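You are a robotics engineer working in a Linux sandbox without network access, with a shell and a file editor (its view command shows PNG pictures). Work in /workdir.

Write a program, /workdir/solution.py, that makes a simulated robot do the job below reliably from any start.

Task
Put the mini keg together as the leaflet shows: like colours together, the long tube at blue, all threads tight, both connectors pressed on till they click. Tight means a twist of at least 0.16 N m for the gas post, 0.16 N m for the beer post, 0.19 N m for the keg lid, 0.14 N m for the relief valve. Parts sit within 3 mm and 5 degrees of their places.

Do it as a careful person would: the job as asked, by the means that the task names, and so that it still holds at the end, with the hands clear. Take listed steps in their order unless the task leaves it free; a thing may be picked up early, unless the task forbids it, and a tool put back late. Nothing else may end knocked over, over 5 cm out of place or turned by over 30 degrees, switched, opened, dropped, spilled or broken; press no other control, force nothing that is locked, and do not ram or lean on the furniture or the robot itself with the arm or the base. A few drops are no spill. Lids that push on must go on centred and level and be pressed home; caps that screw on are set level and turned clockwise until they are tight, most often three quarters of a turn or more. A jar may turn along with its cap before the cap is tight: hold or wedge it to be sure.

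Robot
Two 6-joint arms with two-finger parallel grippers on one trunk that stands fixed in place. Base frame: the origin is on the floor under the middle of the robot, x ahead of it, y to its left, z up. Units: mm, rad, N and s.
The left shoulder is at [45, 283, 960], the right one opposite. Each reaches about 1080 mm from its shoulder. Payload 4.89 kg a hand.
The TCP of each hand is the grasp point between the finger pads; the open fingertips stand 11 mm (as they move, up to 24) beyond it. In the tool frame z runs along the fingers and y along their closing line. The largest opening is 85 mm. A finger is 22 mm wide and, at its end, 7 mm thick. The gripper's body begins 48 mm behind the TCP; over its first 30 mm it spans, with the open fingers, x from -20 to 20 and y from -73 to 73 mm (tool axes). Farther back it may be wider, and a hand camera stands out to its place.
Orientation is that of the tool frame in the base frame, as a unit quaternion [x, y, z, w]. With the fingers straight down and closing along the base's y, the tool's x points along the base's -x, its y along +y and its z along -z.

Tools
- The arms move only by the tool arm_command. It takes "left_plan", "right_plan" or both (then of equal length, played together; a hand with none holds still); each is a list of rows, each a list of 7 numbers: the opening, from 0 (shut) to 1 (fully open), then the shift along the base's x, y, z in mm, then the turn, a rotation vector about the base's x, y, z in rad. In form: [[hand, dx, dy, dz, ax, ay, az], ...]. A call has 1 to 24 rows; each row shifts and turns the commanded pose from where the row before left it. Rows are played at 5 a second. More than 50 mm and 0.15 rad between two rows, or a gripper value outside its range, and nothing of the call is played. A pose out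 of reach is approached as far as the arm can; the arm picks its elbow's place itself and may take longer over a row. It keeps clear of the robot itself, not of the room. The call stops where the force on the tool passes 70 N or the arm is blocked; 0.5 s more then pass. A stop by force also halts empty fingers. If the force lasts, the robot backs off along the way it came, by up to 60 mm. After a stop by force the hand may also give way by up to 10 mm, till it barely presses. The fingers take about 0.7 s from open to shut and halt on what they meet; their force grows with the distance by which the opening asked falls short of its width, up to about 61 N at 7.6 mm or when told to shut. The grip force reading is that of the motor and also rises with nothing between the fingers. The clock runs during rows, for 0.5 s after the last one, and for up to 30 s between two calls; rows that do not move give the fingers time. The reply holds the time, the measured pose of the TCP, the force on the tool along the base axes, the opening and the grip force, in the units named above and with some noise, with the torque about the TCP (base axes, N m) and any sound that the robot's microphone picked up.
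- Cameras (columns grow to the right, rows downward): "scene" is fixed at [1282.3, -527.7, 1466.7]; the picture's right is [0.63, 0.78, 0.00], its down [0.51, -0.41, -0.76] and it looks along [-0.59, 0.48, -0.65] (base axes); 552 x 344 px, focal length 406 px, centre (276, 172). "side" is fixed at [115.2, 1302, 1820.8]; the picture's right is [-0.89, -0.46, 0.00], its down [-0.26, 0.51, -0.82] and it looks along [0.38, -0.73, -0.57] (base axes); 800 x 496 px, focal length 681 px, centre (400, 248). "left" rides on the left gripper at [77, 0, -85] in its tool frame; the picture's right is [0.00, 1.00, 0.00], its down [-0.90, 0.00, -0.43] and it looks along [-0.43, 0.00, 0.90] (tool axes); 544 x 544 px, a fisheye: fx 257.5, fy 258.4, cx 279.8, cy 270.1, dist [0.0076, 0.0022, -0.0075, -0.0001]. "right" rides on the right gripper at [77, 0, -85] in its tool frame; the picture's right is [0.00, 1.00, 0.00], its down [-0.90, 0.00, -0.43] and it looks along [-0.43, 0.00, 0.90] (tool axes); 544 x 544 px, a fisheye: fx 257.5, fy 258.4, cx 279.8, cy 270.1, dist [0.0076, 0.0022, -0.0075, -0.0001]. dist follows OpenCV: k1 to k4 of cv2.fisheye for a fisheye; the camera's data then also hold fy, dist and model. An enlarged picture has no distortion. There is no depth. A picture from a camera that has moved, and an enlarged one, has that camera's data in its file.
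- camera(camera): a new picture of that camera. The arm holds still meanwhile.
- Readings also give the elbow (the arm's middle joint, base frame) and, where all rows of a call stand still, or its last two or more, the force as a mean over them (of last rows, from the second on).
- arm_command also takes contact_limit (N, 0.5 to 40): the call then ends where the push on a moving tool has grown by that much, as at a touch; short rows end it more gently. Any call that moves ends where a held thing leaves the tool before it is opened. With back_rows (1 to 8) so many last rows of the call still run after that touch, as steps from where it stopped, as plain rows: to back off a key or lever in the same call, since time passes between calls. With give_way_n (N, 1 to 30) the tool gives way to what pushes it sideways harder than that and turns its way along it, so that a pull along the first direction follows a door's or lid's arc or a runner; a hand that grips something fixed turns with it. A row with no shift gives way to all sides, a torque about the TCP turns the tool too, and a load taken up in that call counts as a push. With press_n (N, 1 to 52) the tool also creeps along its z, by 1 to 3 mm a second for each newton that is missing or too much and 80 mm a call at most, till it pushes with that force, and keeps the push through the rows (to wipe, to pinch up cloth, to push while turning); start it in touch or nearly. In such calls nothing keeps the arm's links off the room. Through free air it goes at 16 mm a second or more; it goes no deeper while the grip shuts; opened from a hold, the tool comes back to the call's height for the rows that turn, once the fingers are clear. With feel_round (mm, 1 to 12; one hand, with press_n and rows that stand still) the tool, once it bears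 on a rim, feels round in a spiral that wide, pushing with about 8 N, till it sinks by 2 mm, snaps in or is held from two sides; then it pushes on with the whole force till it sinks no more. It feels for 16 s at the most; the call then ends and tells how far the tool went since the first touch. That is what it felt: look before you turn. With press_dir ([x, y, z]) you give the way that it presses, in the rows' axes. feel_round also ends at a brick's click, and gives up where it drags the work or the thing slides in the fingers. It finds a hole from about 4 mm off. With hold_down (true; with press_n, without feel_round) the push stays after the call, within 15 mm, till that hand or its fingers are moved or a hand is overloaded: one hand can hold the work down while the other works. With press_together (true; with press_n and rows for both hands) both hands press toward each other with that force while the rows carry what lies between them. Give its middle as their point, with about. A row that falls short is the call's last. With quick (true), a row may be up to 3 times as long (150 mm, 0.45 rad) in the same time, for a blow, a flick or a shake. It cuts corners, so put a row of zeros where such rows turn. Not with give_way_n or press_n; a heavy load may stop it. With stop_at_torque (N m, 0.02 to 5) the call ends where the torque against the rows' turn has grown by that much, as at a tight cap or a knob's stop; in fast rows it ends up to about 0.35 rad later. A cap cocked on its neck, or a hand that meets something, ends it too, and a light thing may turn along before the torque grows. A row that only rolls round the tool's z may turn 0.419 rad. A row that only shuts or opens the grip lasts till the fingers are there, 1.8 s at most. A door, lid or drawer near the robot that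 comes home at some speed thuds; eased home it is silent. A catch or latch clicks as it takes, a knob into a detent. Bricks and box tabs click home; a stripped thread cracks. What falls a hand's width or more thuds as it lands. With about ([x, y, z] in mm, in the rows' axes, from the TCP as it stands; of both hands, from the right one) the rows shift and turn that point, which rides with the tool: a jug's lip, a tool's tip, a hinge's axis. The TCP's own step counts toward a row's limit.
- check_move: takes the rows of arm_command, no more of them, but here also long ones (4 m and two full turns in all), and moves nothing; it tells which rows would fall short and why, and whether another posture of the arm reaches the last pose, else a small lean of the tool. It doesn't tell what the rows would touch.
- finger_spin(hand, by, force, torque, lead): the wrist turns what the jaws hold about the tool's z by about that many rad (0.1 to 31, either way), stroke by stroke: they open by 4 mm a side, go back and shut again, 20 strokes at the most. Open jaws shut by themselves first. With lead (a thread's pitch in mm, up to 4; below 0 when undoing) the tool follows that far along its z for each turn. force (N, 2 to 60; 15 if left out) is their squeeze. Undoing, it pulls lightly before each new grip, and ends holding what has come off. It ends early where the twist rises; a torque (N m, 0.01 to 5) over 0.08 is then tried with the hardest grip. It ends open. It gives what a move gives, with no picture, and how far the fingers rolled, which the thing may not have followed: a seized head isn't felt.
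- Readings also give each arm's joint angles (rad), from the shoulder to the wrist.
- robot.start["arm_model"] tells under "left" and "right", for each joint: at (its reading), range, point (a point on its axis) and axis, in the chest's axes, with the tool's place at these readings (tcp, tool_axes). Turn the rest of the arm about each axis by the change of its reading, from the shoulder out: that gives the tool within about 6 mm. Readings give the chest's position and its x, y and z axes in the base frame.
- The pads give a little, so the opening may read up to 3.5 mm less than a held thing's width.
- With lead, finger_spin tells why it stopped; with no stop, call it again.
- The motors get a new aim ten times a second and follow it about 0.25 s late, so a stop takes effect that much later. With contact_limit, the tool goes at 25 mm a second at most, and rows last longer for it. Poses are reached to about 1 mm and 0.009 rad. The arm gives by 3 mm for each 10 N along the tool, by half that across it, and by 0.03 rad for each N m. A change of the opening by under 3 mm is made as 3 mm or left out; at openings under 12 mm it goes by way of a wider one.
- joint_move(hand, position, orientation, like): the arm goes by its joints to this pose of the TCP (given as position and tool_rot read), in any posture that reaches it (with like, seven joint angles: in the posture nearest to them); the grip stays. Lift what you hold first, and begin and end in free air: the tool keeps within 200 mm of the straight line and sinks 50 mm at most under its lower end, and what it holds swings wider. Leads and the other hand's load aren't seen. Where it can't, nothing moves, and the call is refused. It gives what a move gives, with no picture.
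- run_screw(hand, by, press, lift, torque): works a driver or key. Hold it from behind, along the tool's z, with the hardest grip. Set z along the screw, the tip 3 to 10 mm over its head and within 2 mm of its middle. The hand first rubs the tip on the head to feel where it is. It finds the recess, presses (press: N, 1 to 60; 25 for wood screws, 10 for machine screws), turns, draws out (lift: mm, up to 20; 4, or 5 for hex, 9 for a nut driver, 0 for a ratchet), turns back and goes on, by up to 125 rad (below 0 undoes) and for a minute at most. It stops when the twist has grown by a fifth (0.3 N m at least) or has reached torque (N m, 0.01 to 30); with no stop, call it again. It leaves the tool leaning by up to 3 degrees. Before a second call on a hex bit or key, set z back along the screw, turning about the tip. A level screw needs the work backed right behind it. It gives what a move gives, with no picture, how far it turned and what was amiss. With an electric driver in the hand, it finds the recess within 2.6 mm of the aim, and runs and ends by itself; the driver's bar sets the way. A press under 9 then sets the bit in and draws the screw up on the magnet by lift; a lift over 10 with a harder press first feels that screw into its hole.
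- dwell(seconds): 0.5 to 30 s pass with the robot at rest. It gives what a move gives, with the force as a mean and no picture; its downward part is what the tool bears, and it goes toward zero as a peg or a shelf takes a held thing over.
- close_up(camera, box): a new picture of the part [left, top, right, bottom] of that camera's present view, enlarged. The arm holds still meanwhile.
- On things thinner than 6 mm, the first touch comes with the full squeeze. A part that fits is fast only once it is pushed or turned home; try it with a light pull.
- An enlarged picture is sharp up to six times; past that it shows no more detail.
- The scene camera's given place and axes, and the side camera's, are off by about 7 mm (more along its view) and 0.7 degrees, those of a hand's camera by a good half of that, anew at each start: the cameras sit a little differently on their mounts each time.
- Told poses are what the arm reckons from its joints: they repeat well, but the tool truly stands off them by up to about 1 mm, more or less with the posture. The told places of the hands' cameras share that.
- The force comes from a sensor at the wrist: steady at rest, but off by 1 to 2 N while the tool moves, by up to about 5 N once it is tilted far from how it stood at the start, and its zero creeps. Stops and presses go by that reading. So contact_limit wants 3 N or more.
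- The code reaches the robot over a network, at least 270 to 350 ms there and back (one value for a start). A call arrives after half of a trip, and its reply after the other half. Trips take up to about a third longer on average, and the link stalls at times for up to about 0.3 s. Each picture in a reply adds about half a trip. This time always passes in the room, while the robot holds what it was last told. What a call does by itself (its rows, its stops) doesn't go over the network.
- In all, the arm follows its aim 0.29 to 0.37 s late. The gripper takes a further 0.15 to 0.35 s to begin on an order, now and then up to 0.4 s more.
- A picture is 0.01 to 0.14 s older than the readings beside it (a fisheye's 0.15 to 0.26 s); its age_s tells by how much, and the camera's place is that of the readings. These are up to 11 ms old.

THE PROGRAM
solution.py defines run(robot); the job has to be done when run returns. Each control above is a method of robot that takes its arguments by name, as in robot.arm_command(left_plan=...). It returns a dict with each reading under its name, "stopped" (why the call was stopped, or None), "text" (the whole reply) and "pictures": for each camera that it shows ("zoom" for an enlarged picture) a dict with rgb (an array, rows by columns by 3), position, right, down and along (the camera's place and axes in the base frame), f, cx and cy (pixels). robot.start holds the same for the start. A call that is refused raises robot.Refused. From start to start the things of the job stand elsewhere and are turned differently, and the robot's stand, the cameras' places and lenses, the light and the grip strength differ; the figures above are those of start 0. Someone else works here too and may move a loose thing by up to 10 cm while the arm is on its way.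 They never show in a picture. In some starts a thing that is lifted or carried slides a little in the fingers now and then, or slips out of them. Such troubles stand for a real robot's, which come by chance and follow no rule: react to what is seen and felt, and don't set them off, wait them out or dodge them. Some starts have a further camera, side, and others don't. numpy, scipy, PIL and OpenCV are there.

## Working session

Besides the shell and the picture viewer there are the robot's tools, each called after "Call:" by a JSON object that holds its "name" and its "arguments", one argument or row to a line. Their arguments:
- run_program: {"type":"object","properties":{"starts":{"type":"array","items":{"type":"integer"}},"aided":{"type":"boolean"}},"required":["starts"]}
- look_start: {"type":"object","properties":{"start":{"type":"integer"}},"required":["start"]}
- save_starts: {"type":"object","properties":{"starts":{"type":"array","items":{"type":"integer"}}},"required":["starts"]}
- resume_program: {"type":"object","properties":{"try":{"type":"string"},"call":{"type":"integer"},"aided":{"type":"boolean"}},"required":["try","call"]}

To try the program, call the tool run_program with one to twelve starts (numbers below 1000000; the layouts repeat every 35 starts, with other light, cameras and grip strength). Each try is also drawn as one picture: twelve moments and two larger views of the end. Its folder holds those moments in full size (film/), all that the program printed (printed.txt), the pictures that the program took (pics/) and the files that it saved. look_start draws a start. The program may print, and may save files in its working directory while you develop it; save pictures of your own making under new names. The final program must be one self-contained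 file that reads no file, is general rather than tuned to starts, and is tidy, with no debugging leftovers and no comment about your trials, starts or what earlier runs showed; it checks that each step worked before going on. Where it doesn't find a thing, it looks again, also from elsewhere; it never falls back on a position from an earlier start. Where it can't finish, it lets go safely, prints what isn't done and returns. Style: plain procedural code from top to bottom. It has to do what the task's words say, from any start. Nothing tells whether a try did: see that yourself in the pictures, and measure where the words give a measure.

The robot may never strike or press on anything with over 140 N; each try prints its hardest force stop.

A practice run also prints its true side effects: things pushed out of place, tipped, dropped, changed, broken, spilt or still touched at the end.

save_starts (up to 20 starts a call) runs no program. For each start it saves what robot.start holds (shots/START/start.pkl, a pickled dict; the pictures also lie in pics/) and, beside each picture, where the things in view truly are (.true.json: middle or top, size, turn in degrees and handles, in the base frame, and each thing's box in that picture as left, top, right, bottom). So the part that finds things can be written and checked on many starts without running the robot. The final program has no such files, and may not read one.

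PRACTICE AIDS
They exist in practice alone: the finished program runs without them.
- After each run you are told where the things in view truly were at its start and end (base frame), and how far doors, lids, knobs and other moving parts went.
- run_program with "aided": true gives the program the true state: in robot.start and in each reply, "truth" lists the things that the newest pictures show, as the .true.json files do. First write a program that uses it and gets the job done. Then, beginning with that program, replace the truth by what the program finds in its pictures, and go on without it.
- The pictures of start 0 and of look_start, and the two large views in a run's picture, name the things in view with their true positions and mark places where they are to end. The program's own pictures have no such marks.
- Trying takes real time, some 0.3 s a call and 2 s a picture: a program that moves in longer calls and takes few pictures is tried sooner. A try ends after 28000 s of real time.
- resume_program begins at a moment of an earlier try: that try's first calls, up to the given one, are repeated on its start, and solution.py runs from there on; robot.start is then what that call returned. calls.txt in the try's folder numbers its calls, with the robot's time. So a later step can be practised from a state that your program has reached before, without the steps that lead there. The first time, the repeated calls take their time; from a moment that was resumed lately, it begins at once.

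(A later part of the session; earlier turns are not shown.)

```bash
cd /workdir && cat src/1_base.py src/2_fit.py
```

```text
"""Puts the mini keg together: dip tubes, poppets, posts, lid, relief valve, connectors.

Lengths are in mm, angles in rad. A pose is a 4 x 4 matrix. A part's frame has its
origin in the middle of its lower end and z along its axis, upward when it is fitted.
"""
import collections
import itertools

import cv2
import numpy as np
from scipy import ndimage
from scipy.spatial import cKDTree
from scipy.spatial.transform import Rotation

UP = np.array([0.0, 0.0, 1.0])
DEG = np.pi / 180


# ---------------------------------------------------------------- geometry

def unit(v):
    return v / np.maximum(np.linalg.norm(v, axis=-1, keepdims=True), 1e-9)


def length(v):
    return np.linalg.norm(v, axis=-1)


def dot(a, b):
    return np.sum(a * b, axis=-1)


def ramp(x, zero, one):
    return np.clip((x - zero) / (one - zero), 0, 1)


def frame(place=(0, 0, 0), turn=(0, 0, 0)):
    """Poses from places and rotation vectors, one or many."""
    place, turn = np.broadcast_arrays(np.asarray(place, float), np.asarray(turn, float))
    poses = np.zeros(place.shape[:-1] + (4, 4))
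    matrices = Rotation.from_rotvec(turn.reshape(-1, 3).copy()).as_matrix()
    poses[..., :3, :3] = matrices.reshape(place.shape[:-1] + (3, 3))
    poses[..., :3, 3] = place
    poses[..., 3, 3] = 1
    return poses


def about(axis, angle):
    """Poses that only turn, about the axis number 0, 1 or 2."""
    return frame(turn=np.multiply.outer(angle, np.eye(3)[axis]))


def shifted(pose, shift):
    return frame(shift) @ pose


def carry(pose, points):
    """Points given in a pose's frame, in the frame that the pose is given in."""
    return points @ np.swapaxes(pose[..., :3, :3], -1, -2) + pose[..., None, :3, 3]


def point(pose, local):
    return pose[..., :3, :3] @ np.asarray(local, float) + pose[..., :3, 3]


def turn_between(first, second):
    turn = second[..., :3, :3] @ np.swapaxes(first[..., :3, :3], -1, -2)
    return Rotation.from_matrix(turn).as_rotvec()


def lean(pose):
    return np.arccos(np.clip(pose[..., 2, 2], -1, 1))


def wrap(angle):
    return (angle + np.pi) % (2 * np.pi) - np.pi


def grid(*axes):
    return np.stack(np.meshgrid(*axes, indexing="ij"), axis=-1).reshape(-1, len(axes)).astype(float)


def circle(count):
    return np.arange(count) * 2 * np.pi / count


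inverse = np.linalg.inv


# ---------------------------------------------------------------- the things' shapes

RED, BLUE, GREEN, DARK, MINT, METAL, PLAIN = range(7)
PLATE = 140.0
GAS_PORT, BEER_PORT, NECK = np.array([(-46, -36, PLATE), (46, -36, PLATE), (0, 28, PLATE)])


def lathe(rows, pose=np.eye(4)):
    """A round body. Rows run from bottom to top: height, radius, paint up to the next row."""
    z, r, paint = np.array(rows, float).T
    run = unit(np.stack([np.diff(r), np.diff(z)], axis=1))
    return {"z": z, "r": r, "paint": paint.astype(int), "run": run, "pose": pose,
            "lengths": np.hypot(np.diff(r), np.diff(z))}


def tube_shape(top):
    return [lathe([(0, 0, DARK), (0, 2.7, METAL), (2, 3.85, METAL), (top - 6.8, 3.85, DARK), (top - 6.6, 4.05, DARK),
                   (top - 4, 4.05, METAL), (top - 3, 3.85, METAL), (top - 3, 6.85, METAL), (top, 6.85, METAL),
                   (top, 2.5, DARK), (top, 0, DARK)])]


def post_shape(paint):
    return [lathe([(0, 0, DARK), (0, 8.6, METAL), (0, 13.5, METAL), (1.1, 13.8, METAL), (11.7, 13.8, METAL),
                   (13.1, 13.6, paint), (19.4, 13.6, METAL), (24.1, 8.5, METAL), (34.1, 8.6, paint),
                   (36.9, 8.6, METAL), (40, 8.4, METAL), (43, 7, METAL), (43, 2.7, DARK), (43, 0, DARK)])]


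def connector_shape(paint, body):
    return [lathe([(0, 0, PLAIN), (0, 9.9, paint), (0, 15.5, paint), (14, 15.5, paint), (14, 12.5, body),
                   (40.5, 12.5, body), (42, 11, body), (42, 0, body)]),
            lathe([(12, 6, METAL), (20, 6, METAL), (20, 3.9, METAL), (34.5, 3.7, METAL), (34.5, 0, METAL)],
                  frame((0, 0, 31), (-np.pi / 2, 0, 0)))]


def poppet_shape():
    return [lathe([(0, 0, METAL), (0, 0.8, METAL), (2.6, 2.1, METAL), (5.3, 2.1, METAL), (5.3, 4.7, METAL),
                   (21.2, 4.7, DARK), (23.2, 4.8, METAL), (26.5, 1.8, METAL), (29.5, 1.8, METAL), (29.5, 0, METAL)])]


def lid_shape():
    return [lathe([(0, 0, PLAIN), (0, 25, METAL), (0, 28.9, PLAIN), (17.3, 28.7, PLAIN), (19, 27.8, PLAIN),
                   (20, 26.2, PLAIN), (20, 4.8, METAL), (29, 4.8, METAL), (30, 4, METAL), (30, 0, METAL)])]


def valve_shape():
    return [lathe([(0, 0, DARK), (0, 5.2, PLAIN), (0, 8, PLAIN), (12.3, 8, GREEN), (12.3, 12.5, GREEN),
                   (24, 12.6, GREEN), (25.2, 11.9, GREEN), (26, 10.6, GREEN), (26, 0, GREEN)])]


def keg_shape():
    stubs = [lathe([(0, 16.4, paint), (0, 8.8, PLAIN), (14, 8.8, METAL), (14, 4, DARK), (14, 0, DARK)], frame(port))
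             for paint, port in ((RED, GAS_PORT), (BLUE, BEER_PORT))]
    return [lathe([(0, 87, PLAIN), (PLATE - 12.4, 84.3, PLAIN), (PLATE, 75.7, METAL), (PLATE, 0, METAL)]),
            lathe([(0, 25, METAL), (14, 25, METAL), (14, 21.7, PLAIN), (14, 0, PLAIN)], frame(NECK))] + stubs


# A part's shape and port, and four heights of its lower end over the keg's plate: where it
# first meets its seat, from where it may be let go, where it then rests, and where it ends.
Part = collections.namedtuple("Part", "shape port mouth safe loose home")
PARTS = {
    "short tube": Part(tube_shape(43), GAS_PORT, 14, 1, -26, -26),
    "long tube": Part(tube_shape(141), BEER_PORT, 14, -91, -124, -124),
    "gas poppet": Part(poppet_shape(), GAS_PORT, 17, 12.7, 11.7, 11.7),
    "beer poppet": Part(poppet_shape(), BEER_PORT, 17, 12.7, 11.7, 11.7),
    "gas post": Part(post_shape(RED), GAS_PORT, 41.5, 8.5, 6.5, 2),
    "beer post": Part(post_shape(BLUE), BEER_PORT, 41.5, 8.5, 6.5, 2),
    "lid": Part(lid_shape(), NECK, 14, 9, 6.7, 1),
    "valve": Part(valve_shape(), NECK, 31, 27, 25.7, 21),
    "gas connector": Part(connector_shape(RED, METAL), GAS_PORT, 45, 39.5, 36.5, 24),
    "beer connector": Part(connector_shape(BLUE, DARK), BEER_PORT, 45, 39.5, 36.5, 24),
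}


def inside(shape, points):
    """Which points, given in the shape's frame, lie in it."""
    found = np.zeros(points.shape[:-1], bool)
    for body in shape:
        local = (points - body["pose"][:3, 3]) @ body["pose"][:3, :3]
        heights = body["z"] + 1e-6 * np.arange(len(body["z"]))
        radius = np.interp(local[..., 2], heights, body["r"], left=0, right=0)
        found |= np.hypot(local[..., 0], local[..., 1]) < radius - 0.05
    return found


def hidden(shape, points, eye):
    steps = np.geomspace(0.6, 70, 20)[:, None, None]
    return inside(shape, points + steps * unit(eye - points)).any(axis=0)


def revolve(angle, radial, axial):
    return np.stack(np.broadcast_arrays(radial * np.cos(angle), radial * np.sin(angle), axial), axis=-1)


def along_profile(body, spacing, most=1000):
    """Even steps along a body's profile: segment number, height, radius."""
    counts = np.minimum(np.round(body["lengths"] / spacing + 0.3), most).astype(int)
    segment = np.repeat(np.arange(len(counts)), counts)
    share = np.concatenate([(np.arange(n) + 0.5) / max(n, 1) for n in counts])
    return (segment, body["z"][segment] + share * np.diff(body["z"])[segment],
            body["r"][segment] + share * np.diff(body["r"])[segment])


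def round_rings(radii, spacing):
    """Even steps round circles: circle number, angle."""
    counts = np.ceil(2 * np.pi * radii / spacing).astype(int)
    return np.repeat(np.arange(len(counts)), counts), np.concatenate([circle(n) for n in counts if n])


def skin(shape, spacing):
    """Points spread over a shape's surface, with their normals and paints."""
    pieces = []
    for body in shape:
        segment, z, r = along_profile(body, spacing)
        ring, angle = round_rings(r, spacing)
        run = body["run"][segment[ring]]
        pieces.append((carry(body["pose"], revolve(angle, r[ring], z[ring])),
                       revolve(angle, run[:, 1], -run[:, 0]) @ body["pose"][:3, :3].T,
                       body["paint"][segment[ring]]))
    points, normals, paints = (np.concatenate(column) for column in zip(*pieces))
    bare = ~inside(shape, points + 0.5 * normals)
    return points[bare], normals[bare], paints[bare]


def paint_marks(shape):
    """Some points of each paint on a shape, with normals and paints."""
    points, normals, paints = skin(shape, 1.5)
    paints = np.minimum(paints, METAL)
    shuffled = np.random.default_rng(0).permutation(len(paints))
    chosen = np.concatenate([shuffled[paints[shuffled] == paint][:120 if paint == METAL else 50] for paint in set(paints)])
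    return points[chosen], normals[chosen], paints[chosen]


def outline(shape, eye, spacing):
    """The edges that a shape shows to an eye: points, tangents, a way across, the paints on both sides."""
    pieces = []
    for body in shape:
        local_eye = point(inverse(body["pose"]), eye)
        ring, angle = round_rings(body["r"], spacing)
        points = revolve(angle, body["r"][ring], body["z"][ring])
        facing, across, paints = [], [], []
        for segment in (ring - 1, ring):
            real = (segment >= 0) & (segment < len(body["run"]))
            run = body["run"][segment * real]
            facing.append(real & (dot(revolve(angle, run[:, 1], -run[:, 0]), unit(local_eye - points)) > 0.02))
            across.append(revolve(angle, run[:, 0], run[:, 1]) * facing[-1][:, None])
            paints.append(np.where(facing[-1], body["paint"][segment * real], PLAIN))
        shows = (facing[0] | facing[1]) & ((paints[0] != paints[1]) | (dot(across[0], across[1]) < 0.75))
        rims = [x[shows] for x in (points, revolve(angle + np.pi / 2, 1, 0), across[0] + across[1],
                                   np.stack(paints, axis=1))]

        segment, z, r = along_profile(body, spacing, 20)
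        outward, upward = body["run"][segment, 1], -body["run"][segment, 0]
        graze = (outward * r + upward * (z - local_eye[2])) / (outward * length(local_eye[:2]) + 1e-9)
        keep = np.tile(np.flatnonzero((abs(graze) < 1) & (outward > 0.05)), 2)
        sign = np.repeat([-1, 1], len(keep) // 2)
        angle = np.arctan2(local_eye[1], local_eye[0]) + sign * np.arccos(graze[keep])
        flanks = [revolve(angle, r[keep], z[keep]), revolve(angle, -upward[keep], outward[keep]),
                  revolve(angle, outward[keep], upward[keep]),
                  np.stack([body["paint"][segment[keep]], np.full(len(keep), PLAIN)], axis=1)]
        axes = body["pose"][:3, :3].T
        for points, tangents, across, paints in (rims, flanks):
            pieces.append((carry(body["pose"], points), tangents @ axes, across @ axes, paints))
    columns = [np.concatenate(column) for column in zip(*pieces)]
    seen = ~hidden(shape, columns[0], eye)
    return [column[seen] for column in columns]


def straight_edges(ends, eye, count, paints):
    """Straight edges, given by their ends, in the form that outline gives."""
    points = np.linspace(ends[:, 0], ends[:, 1], count, axis=1).reshape(-1, 3)
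    tangents = np.repeat(unit(ends[:, 1] - ends[:, 0]), count, axis=0)
    return points, tangents, unit(np.cross(tangents, eye - points)), np.tile(paints, (len(points), 1))


# ---------------------------------------------------------------- pictures

def camera_pose(picture):
    pose = frame(picture["position"])
    pose[:3, :3] = np.stack([picture["right"], picture["down"], picture["along"]], axis=1)
    return pose


def hues(rgb):
    """Warmth (red over green) and yellowness (green over blue), which shade hardly changes."""
    return -np.diff(np.log(rgb.astype(np.float32) + 12), axis=-1)


def paint_maps(rgb, cast):
    """How much each pixel looks like each paint, from 0 to 255."""
    smooth = cv2.GaussianBlur(rgb.astype(np.float32), (0, 0), 0.8)
    warm, yellow = np.moveaxis(hues(smooth) - np.float32(cast), -1, 0)
    light = smooth.max(axis=2)
    maps = np.zeros((7,) + light.shape, np.float32)
    maps[RED] = ramp(warm - yellow, 0.3, 0.6) * ramp(warm, 0.45, 0.7)
    maps[BLUE] = ramp(-warm - yellow, 0.3, 0.6)
    maps[GREEN] = ramp(-warm, 0.2, 0.4) * ramp(yellow, 0.1, 0.3)
    maps[DARK] = ramp(light / np.percentile(light[::4, ::4], 70), 0.5, 0.3)
    maps[MINT] = ramp(warm, 0.08, 0.02) * ramp(warm, -0.3, -0.2) * ramp(yellow - warm, 0.11, 0.18)
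    maps[METAL] = ramp(abs(warm + yellow), 0.62, 0.38) * (1 - maps[MINT]) * (1 - maps[GREEN])
    return (255 * maps).astype(np.uint8)


def make_view(picture, pose, cast=(0, 0)):
    rgb = np.ascontiguousarray(picture["rgb"], np.uint8)
    return {"rgb": rgb, "maps": paint_maps(rgb, cast), "cast": cast, "pose": pose, "dist": picture.get("dist"),
            "focal": np.array([picture["f"], picture.get("fy", picture["f"])]),
            "centre": np.array([picture["cx"], picture["cy"]]) - 0.5, "free": np.ones(rgb.shape[:2], np.uint8)}


def project(view, points):
    local = (points - view["pose"][:3, 3]) @ view["pose"][:3, :3]
    if view["dist"] is None:
        flat = local[..., :2] / np.maximum(local[..., 2:], 1.0)
    else:
        angle = np.arctan2(length(local[..., :2]), local[..., 2])[..., None]
        flat = unit(local[..., :2]) * angle * np.polyval([*view["dist"][::-1], 1], np.minimum(angle, 1.3) ** 2)
    return flat * view["focal"] + view["centre"]


def pixels_per_mm(view, place):
    return view["focal"][0] / length(place - view["pose"][:3, 3])


def blot(image, view, centres, radii, value):
    """Paints balls into an image as a camera without distortion sees them."""
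    depths = (centres - view["pose"][:3, 3]) @ view["pose"][:3, 2]
    discs = np.column_stack([project(view, centres), radii * view["focal"][0] / np.maximum(depths, 1)])
    for column, row, radius in np.rint(discs[(depths > 20) & (abs(discs).max(axis=1) < 2000)]).astype(int).tolist():
        cv2.circle(image, (column, row), radius, value, -1)


def sample(image, pixels):
    """An image's values at a 2D array of pixels; zero outside it."""
    return cv2.remap(image, pixels.astype(np.float32), None, cv2.INTER_LINEAR)


def sample_blurred(image, pixels, blur):
    """Like sample, from a softened image."""
    size = np.array(image.shape[1::-1])
    low = np.clip(pixels.min(axis=(0, 1)) - 3 * blur - 1, 0, size - 2).astype(int)
    high = np.clip(pixels.max(axis=(0, 1)) + 3 * blur + 2, low + 2, size).astype(int)
    patch = image[low[1]:high[1], low[0]:high[0]].astype(np.float32)
    return cv2.remap(cv2.GaussianBlur(patch, (0, 0), blur), (pixels - low).astype(np.float32), None,
                     cv2.INTER_LINEAR, borderMode=cv2.BORDER_REPLICATE)


# ---------------------------------------------------------------- fitting shapes to pictures

def find_edges(view, edges, pose, reach, nudge):
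    """Looks across each expected edge for the real one: points, normals, misses in mm, strengths."""
    points, tangents, across, paints = edges(view, point(inverse(pose), view["pose"][:3, 3]))
    if not len(points):
        return points, points[:, :2], points[:, 0], points[:, 0]
    points = carry(pose, points)
    pixels = project(view, points)
    tangent = unit(project(view, points + 0.1 * tangents @ pose[:3, :3].T) - pixels)
    normal = tangent[:, ::-1] * [1, -1]
    normal *= np.where(dot(project(view, points + 0.1 * across @ pose[:3, :3].T) - pixels, normal) < 0, -1, 1)[:, None]
    scale = pixels_per_mm(view, points.mean(axis=0))
    step = max(reach * scale / 10, 0.5)
    steps = np.arange(-12, 13) * step
    lines = (pixels + nudge * scale)[:, None] + steps[:, None] * normal[:, None]
    colours = sample_blurred(view["rgb"], lines, 0.8 * max(step, 1))
    change = length(colours[:, 3:-1] - colours[:, 1:-3]) / (colours[:, 2:-2].mean(axis=2) + 60) / min(step, 1)
    maps = np.stack([sample(layer, lines) for layer in view["maps"]]) / np.float32(255)
    each = np.arange(len(points))
    gate = np.zeros_like(change)
    known = (paints < METAL) & (paints[:, :1] != paints[:, 1:])
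    for side, sign in ((0, 1), (1, -1)):
        layer = np.pad(maps[paints[:, side], each], ((0, 0), (1, 1)), mode="edge")
        gate = np.maximum(gate, known[:, side, None] * ramp(sign * (layer[:, :-6] - layer[:, 6:]), -0.05, 0.4))
    gate[~known.any(axis=1)] = 0.6
    peaks = (change[:, 1:-1] >= change[:, :-2]) & (change[:, 1:-1] >= change[:, 2:])
    free = sample(view["free"], lines)
    strength = (gate * change / (change + 0.12))[:, 1:-1] * peaks * free[:, 3:-3]
    best = np.argmax(strength * np.exp(-0.5 * (np.arange(-9, 10) / 7) ** 2), axis=1)
    before, top, after = (change[each, best + k] for k in range(3))
    finer = np.clip(0.5 * (after - before) / np.maximum(2 * top - before - after, 1e-6), -0.5, 0.5)
    seen = free[:, 12] > 0
    return points[seen], normal[seen], ((best - 9 + finer) * step / scale)[seen], strength[each, best][seen]


def fit(views, edges, pose, middle, spread, reaches):
    """Moves a pose till its edges lie on those of the pictures; gives it, and how well they do (0 to 1).

    spread tells how far the pose may be off: shifts of its point `middle` and turns, in its own axes.
    Each picture may be nudged a little, as the told places of the cameras are not exact.
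    """
    start = pose
    nudges = np.zeros((len(views), 2))
    doubts = [max(0.1, 0.004 * (length(view["pose"][:3, 3] - point(pose, middle)) - 190)) for view in views]
    stiffness = 1 / np.square(np.concatenate([spread, np.repeat(doubts, 2) if len(views) > 1 else (1e-3, 1e-3)]))
    for reach in np.repeat(reaches, 2):
        pivot = point(pose, middle)
        slopes, misses, weights, matches = [], [], [], []
        for number, view in enumerate(views):
            points, normal, miss, strength = find_edges(view, edges, pose, reach, nudges[number])
            if len(points) < 10:
                continue
            axes = pose[:3, :3].T[:, None]
            motions = np.concatenate([axes + 0 * points, np.cross(axes, points - pivot)])
            scale = pixels_per_mm(view, points.mean(axis=0))
            slope = np.zeros((len(points), len(stiffness)))
            slope[:, :6] = dot(project(view, points + 1e-3 * motions) - project(view, points), normal).T * 1e3 / scale
            slope[:, 6 + 2 * number:8 + 2 * number] = normal
            slopes.append(slope)
            misses.append(miss)
            weights.append(strength ** 2 * 4000 / max(len(points), 60))
            matches.append(strength * np.exp(-0.5 * (miss / max(0.25, 0.8 / scale)) ** 2))
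        if not slopes:
            return start, 0.0
        slope, miss, weight = np.concatenate(slopes), np.concatenate(misses), np.concatenate(weights)
        gone = np.concatenate([(pivot - point(start, middle)) @ pose[:3, :3], turn_between(start, pose) @ pose[:3, :3],
                               nudges.ravel()])
        change = np.zeros(len(stiffness))
        for width in (1, 0.6, 0.4, 0.3, 0.3):
            trust = weight / (1 + ((miss - slope @ change) / (width * reach)) ** 2) ** 2
            change = np.linalg.solve((slope.T * trust) @ slope + np.diag(stiffness),
                                     slope.T @ (trust * miss) - stiffness * gone)
        pose = pose @ frame(middle + change[:3], change[3:6]) @ frame(-middle)
        nudges += change[6:].reshape(-1, 2)
    return pose, float(np.mean(np.concatenate(matches)))
```

```bash
cd /workdir && cat src/3_robot.py
```

```text
# ---------------------------------------------------------------- the arms

HANDS = ("left", "right")
OTHER = {"left": "right", "right": "left"}
SIDE = {"left": 1, "right": -1}
UPPER_ARM, FOREARM, WRIST_OFFSET, WRIST_LINK, HAND_LENGTH = 425.0, 392.0, 134.0, 100.0, 242.0
WIDEST = 85.0
DOWNWARD = about(1, np.pi)
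CAMERA_MOUNT = frame((77, 0, -85), (0, -np.arcsin(0.43), 0)) @ about(2, np.pi / 2)

cell = {}  # all that is known of the robot and the things on the table


class GivingUp(Exception):
    """The job cannot be finished; the message tells why."""


def shoulder(hand):
    return np.add(cell["reading"]["chest position"], (60, 420 * SIDE[hand], 0))


def posture(hand, poses):
    """For tool poses: the angles pan, pitch, sway and roll, the arm's stretch, and the wrist's joints."""
    along = poses[..., :3, 2]
    centre = poses[..., :3, 3] - HAND_LENGTH * along
    way = centre - shoulder(hand)
    pan = np.arctan2(way[..., 1], way[..., 0]) + SIDE[hand] * np.arcsin(np.minimum(WRIST_OFFSET / length(way[..., :2]), 1))
    out, left = revolve(pan, 1, 0), revolve(pan + np.pi / 2, 1, 0)
    link = unit(np.cross(along, left))
    angles = np.stack([pan, -np.arctan2(link[..., 2], dot(link, out)), np.arcsin(np.clip(dot(along, left), -1, 1)),
                       np.arctan2(dot(link, poses[..., :3, 1]), -dot(link, poses[..., :3, 0]))], axis=-1)
    bend = centre - WRIST_LINK * link
    forearm_end = bend + SIDE[hand] * WRIST_OFFSET * left
    return angles, length(forearm_end - shoulder(hand)), np.stack([centre, bend, forearm_end], axis=-2)


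def strain(hand, poses):
    """How near poses are to the arm's limits: 0 when easy, 1 or more when out of reach."""
    angles, stretch, _ = posture(hand, poses)
    pan, pitch, sway, roll = np.moveaxis(angles, -1, 0)
    return np.max([0 * pan, (stretch - 760) / 50, (380 - stretch) / 100, (pitch - 0.7) / 0.4, (-pitch - 1.2) / 0.4,
                   (abs(sway) - 0.8) / 0.35, (abs(roll) - 2.5) / 0.35, (abs(pan) - 1.7) / 0.3], axis=0)


def fingertip(opening):
    """How far the fingertips stand beyond the TCP."""
    return np.sqrt(55.1 ** 2 - (opening / 2 - 6.6) ** 2) - 30.3


def hand_balls(opening):
    """Balls that fill the hand, in the tool frame: rows of x, y, z and radius."""
    half, tip = opening / 2, fingertip(opening)
    finger = np.concatenate([grid((-7.7, -2.6, 2.6, 7.7), [half + 3.3], tip - np.linspace(3.3, 34, 6), [3.3]),
                             grid((-10.9, 10.9), (half, half + 6.6), [tip], [0]),
                             grid((-3, 3), [half + 7], tip - np.array([17, 23]), [5]),
                             grid((-2, 2), [half + 8], tip - np.array([30, 37]), [7]),
                             grid((-12, 0, 12), [half + 7], tip - np.array([50, 62]), [9]),
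                             grid((-3, 3), [half + 17], [tip - 55], [9]),
                             grid((-3, 3), [half / 2 + 26], [tip - 82], [19]),
                             [(0, 18, -70, 24)]]
                            + [np.linspace((x, half + 27, tip - 57, 11), (x, half / 8 + 57, tip - 98, 11), 5)
                               for x in (-12, 0, 12)])
    body = [(0, 0, -115, 48), (0, 0, -160, 50), (0, 0, -200, 50), (80, 0, -92, 30), (50, 0, -115, 32)]
    return np.concatenate([finger, finger * [1, -1, 1, 1], body])


# ---------------------------------------------------------------- keeping clear

TABLE = 740.0
BOARD_SIZE = np.array([260.0, 160.0, 9.0])


def depth_in(oblong, size, points):
    """How far inside an oblong's rim points are, seen from above; below zero outside it."""
    local = (points - oblong[:3, 3]) @ oblong[:3, :2]
    return np.min(size[:2] / 2 - abs(local), axis=-1)


def ground(points, radius=0.0):
    """The height of the table or board under points."""
    raised = np.zeros(np.shape(points)[:-1], bool)
    for board in cell["boards"]:
        raised = raised | (depth_in(board, BOARD_SIZE, points) > -radius)
    return TABLE + BOARD_SIZE[2] * raised


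def known_clouds(without):
    """Points on all that is known to stand on the table, but for some things."""
    return cell["fixtures"] + [carry(thing["pose"], thing["cloud"]) for name, thing in cell["things"].items()
                               if name not in without and thing["pose"] is not None]


def obstacles(hand, without=()):
    """A search tree of points on everything that a hand has to keep off."""
    idle = tool_pose(OTHER[hand])
    column = revolve(circle(16)[:, None], 120, np.arange(-30, 330, 40)).reshape(-1, 3)
    clouds = [column + idle[:3, 3], column + posture(OTHER[hand], idle)[2][1] - 60 * UP]
    return cKDTree(np.concatenate(clouds + known_clouds(without)), balanced_tree=False)


def clearance(hand, poses, opening, tree, floor=True):
    """For each tool pose, the gap left by hand, wrist and load; at most 40 mm."""
    balls = hand_balls(opening)
    if cell["held"]:
        thing = cell["things"][cell["held"]]
        load = carry(thing["grip"], thing["cloud"][::6])
        balls = np.concatenate([balls, np.column_stack([load, np.zeros(len(load))])])
    return ball_clearance(hand, poses, balls, tree, floor)


def ball_clearance(hand, poses, balls, tree, floor):
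    centres = np.concatenate([carry(poses, balls[:, :3]), posture(hand, poses)[2]], axis=-2)
    radii = np.concatenate([balls[:, 3], (72, 72, 72)])
    gaps = np.full(centres.shape[:-1], 40.0)
    for group in (radii < 10, radii >= 10):
        gaps[..., group] = tree.query(centres[..., group, :], distance_upper_bound=radii[group].max() + 40)[0] - radii[group]
    above = centres[..., 2] - radii - ground(centres, radii)
    return np.minimum(np.minimum(gaps, np.where(floor | (radii >= 10), above, 40)).min(axis=-1), 40)


# ---------------------------------------------------------------- moving

def tool_pose(hand):
    reading = cell["reading"]
    return frame(reading[hand + "_position"], Rotation.from_quat(reading[hand + "_tool_rot"]).as_rotvec())


def heard(sound):
    return any(line.startswith("heard") and sound in line for line in cell["reading"]["text"].splitlines())


def jaw_gap(hand):
    return cell["reading"][hand + "_gripper_width"]


def between(hand, start, goal, shift=40.0, turn=0.14):
    """Poses from one to another, in a straight line, with the wrist's joints turning evenly."""
    angles = posture(hand, np.stack([start, goal]))[0]
    count = int(max(length(goal[:3, 3] - start[:3, 3]) / shift, length(turn_between(start, goal)) / turn)) + 1
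    while True:
        steps = np.linspace(angles[0], angles[1], count + 1)
        poses = frame(np.linspace(start[:3, 3], goal[:3, 3], count + 1),
                      Rotation.from_euler("ZYX", steps[:, :3]).as_rotvec()) @ DOWNWARD @ about(2, steps[:, 3])
        if length(turn_between(poses[:-1], poses[1:])).max() <= turn:
            return poses
        count += 1


def play(hand, steps, **options):
    """Plays rows of shifts and turns; tells why they were stopped, or None."""
    rows = [[cell["opening"][hand] / WIDEST] + [float(value) for value in step] for step in steps]
    for first in range(0, len(rows), 24):
        cell["reading"] = cell["robot"].arm_command(**{hand + "_plan": rows[first:first + 24]}, **options)
        if cell["reading"]["stopped"]:
            cell["aim"][hand] = tool_pose(hand)
            break
    return cell["reading"]["stopped"]


def move(hand, *goals, speed=40.0, rest=0, **options):
    """Moves through poses by `speed` mm a row, then stands for `rest` rows.

    The arm turns in steps of about a degree, so turns count from the last aim, not from the reading.
    """
    here, steps = tool_pose(hand), []
    if length(turn_between(here, cell["aim"][hand])) < 0.03:
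        here[:3, :3] = cell["aim"][hand][:3, :3]
    for start, goal in zip((here,) + goals, goals):
        poses = between(hand, start, goal, speed)
        steps += [np.zeros(6)] * bool(steps)
        steps += list(np.column_stack([np.diff(poses[:, :3, 3], axis=0), turn_between(poses[:-1], poses[1:])]))
    cell["aim"][hand] = goals[-1]
    return play(hand, steps + [np.zeros(6)] * rest, **options)


def nudge(hand, shift, speed=15.0, rest=0, **options):
    """Shifts the tool without turning it."""
    count = int(length(shift) / speed) + 1
    return play(hand, [np.append(shift / count, np.zeros(3))] * count + [np.zeros(6)] * rest, **options)


def steer(hand, spot, target):
    """Shifts the tool till a spot that rides with it is as near a target as the arm's steps allow."""
    for tolerance in (0.4, 0.55, 0.7, 0.8):
        miss = target - point(tool_pose(hand), spot)
        if length(miss[:2]) < tolerance and abs(miss[2]) < tolerance + 0.15:
            break
        nudge(hand, miss, speed=5, rest=1)


def set_jaws(hand, opening):
    cell["opening"][hand] = float(np.clip(opening, 0, WIDEST))
    play(hand, np.zeros((3, 6)))


def route(hand, goal):
    """Corner poses of a free way to a goal, or None. A narrow way is taken only where there is no roomy one."""
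    start, tree = tool_pose(hand), obstacles(hand)
    opening = max(jaw_gap(hand), cell["opening"][hand])
    margins = clearance(hand, np.stack([start, goal]), opening, tree) - 2
    heights = np.arange(min(start[2, 3], goal[2, 3]) + 40, TABLE + 480, 50)
    for room, (height, pull) in itertools.product((22, 9), [(0, 0)] + list(itertools.product(heights, (0, 60, 150)))):
        corners = [goal]
        if height:
            corners = [shifted(end, max(height - end[2, 3], 0) * UP + pull * unit((shoulder(hand) - end[:3, 3]) * (1, 1, 0)))
                       for end in (start, goal) if pull or height > end[2, 3]] + corners
        poses = np.concatenate([between(hand, a, b, 15, 0.12) for a, b in zip([start] + corners, corners)])
        if strain(hand, poses).max() > max(1.05, strain(hand, start) + 0.01):
            continue
        gone = np.cumsum(np.append(0, length(np.diff(point(poses, (80, 0, 0)), axis=0))))
        needed = np.minimum(np.minimum(margins[0] + room * gone / 150, margins[1] + room * (gone[-1] - gone) / 150), room)
        if np.all(clearance(hand, poses, opening, tree) >= needed):
            return corners
    return None


def park(hand):
    home = frame(shoulder(hand) + (380, 20 * SIDE[hand], 150)) @ DOWNWARD
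    if length(tool_pose(hand)[:3, 3] - home[:3, 3]) > 10:
        move(hand, *(route(hand, home) or [shifted(tool_pose(hand), 100 * UP), home]))


def travel(hand, goal, rest=0):
    """Takes the hand round all obstacles to a pose; tells whether it got there."""
    park(OTHER[hand])
    corners = route(hand, goal)
    if corners is None:
        return False
    move(hand, *corners, speed=32 if cell["held"] else 48, rest=rest)
    reached = tool_pose(hand)
    return length(reached[:3, 3] - goal[:3, 3]) < 5 and length(turn_between(reached, goal)) < 0.03


# ---------------------------------------------------------------- looking

def snapshot(hand, target, radius):
    """An enlarged picture, by a hand's camera, of what lies within a radius of a point."""
    tool, lens = tool_pose(hand), cell["lens"][hand]
    lens["pose"] = tool @ cell["mount"][hand]
    size = np.array(lens["rgb"].shape[1::-1])
    half = np.clip(radius * pixels_per_mm(lens, target), size[0] / 12, size[0] / 3)
    middle = np.clip(project(lens, target), half, size - half)
    box = [int(value) for value in (*(middle - half), *(middle + half))]
    picture = cell["robot"].close_up(camera=hand, box=box)["pictures"]["zoom"]
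    aim = inverse(tool @ CAMERA_MOUNT) @ camera_pose(picture)
    aim[:3, 3] = 0
    view = make_view(picture, lens["pose"] @ aim, cell["cast"][hand])
    view.update(hand=hand, tool=tool, opening=jaw_gap(hand))
    balls = hand_balls(view["opening"])
    balls = balls[balls[:, 2] > -80]
    blot(view["free"], view, carry(tool, balls[:, :3]), balls[:, 3] + 0.5, 0)
    pad = grid((-11.2, 11.2), (-0.35, 7), (0, -38)) + (0, view["opening"] / 2, fingertip(view["opening"]))
    for corners in (pad, pad * (1, -1, 1)):
        cv2.fillConvexPoly(view["free"], cv2.convexHull(np.rint(project(view, carry(tool, corners))).astype(np.int32)), 0)
    view["beside fingers"] = view["free"].copy()
    if cell["held"]:
        thing = cell["things"][cell["held"]]
        blot(view["free"], view, carry(tool @ thing["grip"], thing["cloud"]), 1.5, 0)
    return view


def pad_edges(view, eye):
    """The straight edges of the finger pads, in the tool frame, in the form that outline gives."""
    half, tip = view["opening"] / 2, fingertip(view["opening"])
    ends = np.array([[(-10.9, 0, -5), (-10.9, 0, -36)], [(-6, 0, 0), (6, 0, 0)], [(10.9, 6.6, -5), (10.9, 6.6, -36)],
                     [(10.9, 1.4, -5), (10.9, 1.4, -36)], [(10.05, 1, -2.3), (10.05, 5.6, -2.3)],
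                     [(10.9, 2.5, -37.3), (10.9, 6, -37.3)], [(-10.9, 0.5, -37.3), (-10.9, 3, -37.3)]]) + (0, half, tip)
    return straight_edges(np.concatenate([ends, ends * (1, -1, 1)]), eye, 10, (PLAIN, PLAIN))


def find_pads(views):
    """The tool's pose as pictures of its fingers show it, and how well it fits."""
    middle, spread = np.array([0, 0, 5.0]), np.array([8, 8, 8, 0.008, 0.008, 0.008])
    guesses = views[0]["tool"] @ frame(grid((-6, 0, 6), (-6, 0, 6), (-7, 0, 7)) @ CAMERA_MOUNT[:3, :3].T)
    rough = max((fit(views, pad_edges, guess, middle, spread, (4, 2, 1)) for guess in guesses), key=lambda found: found[1])
    return fit(views, pad_edges, rough[0], middle, 3 * spread, (1, 0.7, 0.7))


def calibrate(hand):
    """Finds how the camera truly sits on its hand, from pictures of the fingers."""
    views = []
    for opening in (17, WIDEST):
        set_jaws(hand, opening)
        play(hand, np.zeros((2, 6)))
        views.append(snapshot(hand, point(tool_pose(hand), (0, 0, 0)), 55))
    for view in views:
        view["pose"] = views[0]["tool"] @ inverse(view["tool"]) @ view["pose"]
        view["free"][:] = 1
    seen, match = find_pads(views)
    if match > 0.2:
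        cell["mount"][hand] = inverse(seen) @ views[0]["tool"] @ cell["mount"][hand]
    return match > 0.2


def viewpoints(hand, target, distance, wish):
    """Tool poses from which the hand's camera sees a point, best first; wish prices the ways of looking."""
    turns = grid(circle(18), np.array([-15, 0, 15, 30, 45]) * DEG, np.array([-25, 0, 25]) * DEG)
    poses = about(2, turns[:, 0]) @ about(1, turns[:, 1]) @ about(0, turns[:, 2]) @ DOWNWARD
    sight = point(about(1, -(18 if distance < 250 else 5) * DEG), UP)
    poses = frame(target) @ poses @ frame(-cell["mount"][hand][:3, 3] - distance * sight)
    poses = poses[strain(hand, poses) < 0.95]
    ways = poses[:, :3, :3] @ sight
    swing = abs(posture(hand, poses)[0] - posture(hand, tool_pose(hand))[0])[:, 1:].sum(axis=1)
    order = np.argsort(wish(ways) + 0.08 * swing + 0.2 * strain(hand, poses))
    tree = obstacles(hand)
    for pose, way in zip(poses[order], ways[order]):
        line_of_sight = target - np.outer(np.arange(50, distance, 10), way)
        if clearance(hand, pose, WIDEST, tree) > 20 and tree.query(line_of_sight)[0].min() > 18:
            yield pose


def look(hand, target, distance, radius, others=(), slant=20 * DEG):
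    """Pictures a point from above, at a slant and from another side than the other views; None if it can't."""
    def wish(ways):
        price = abs(np.arccos(-ways[:, 2]) - slant)
        for view in others:
            price += 2 * np.maximum(2 * slant - length(ways - unit(target - view["pose"][:3, 3])), 0)
        return price

    for pose in itertools.islice(viewpoints(hand, target, distance, wish), 4):
        if travel(hand, pose, rest=2):
            return snapshot(hand, target, radius)
    return None


def nearest_hand(place):
    return min(HANDS, key=lambda hand: length(place - shoulder(hand)))


def describe(name, shape, pose=None):
    cloud = np.concatenate([skin([body], 5 if body["r"].max() > 50 else 2)[0] for body in shape])
    return {"kind": name.split()[-1], "shape": shape, "cloud": cloud, "marks": paint_marks(shape),
            "pose": pose, "failed": []}


def set_up(robot):
    things = {name: describe(name, part.shape) for name, part in PARTS.items()}
    things["keg"] = describe("keg", keg_shape())
    cell.update(robot=robot, reading=robot.start, boards=[], fixtures=[], things=things, held=None,
                opening={hand: WIDEST for hand in HANDS}, mount={hand: CAMERA_MOUNT for hand in HANDS},
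                cast={hand: np.zeros(2) for hand in HANDS},
                lens={hand: make_view(robot.start["pictures"][hand], None) for hand in HANDS})
    cell["aim"] = {hand: tool_pose(hand) for hand in HANDS}
```

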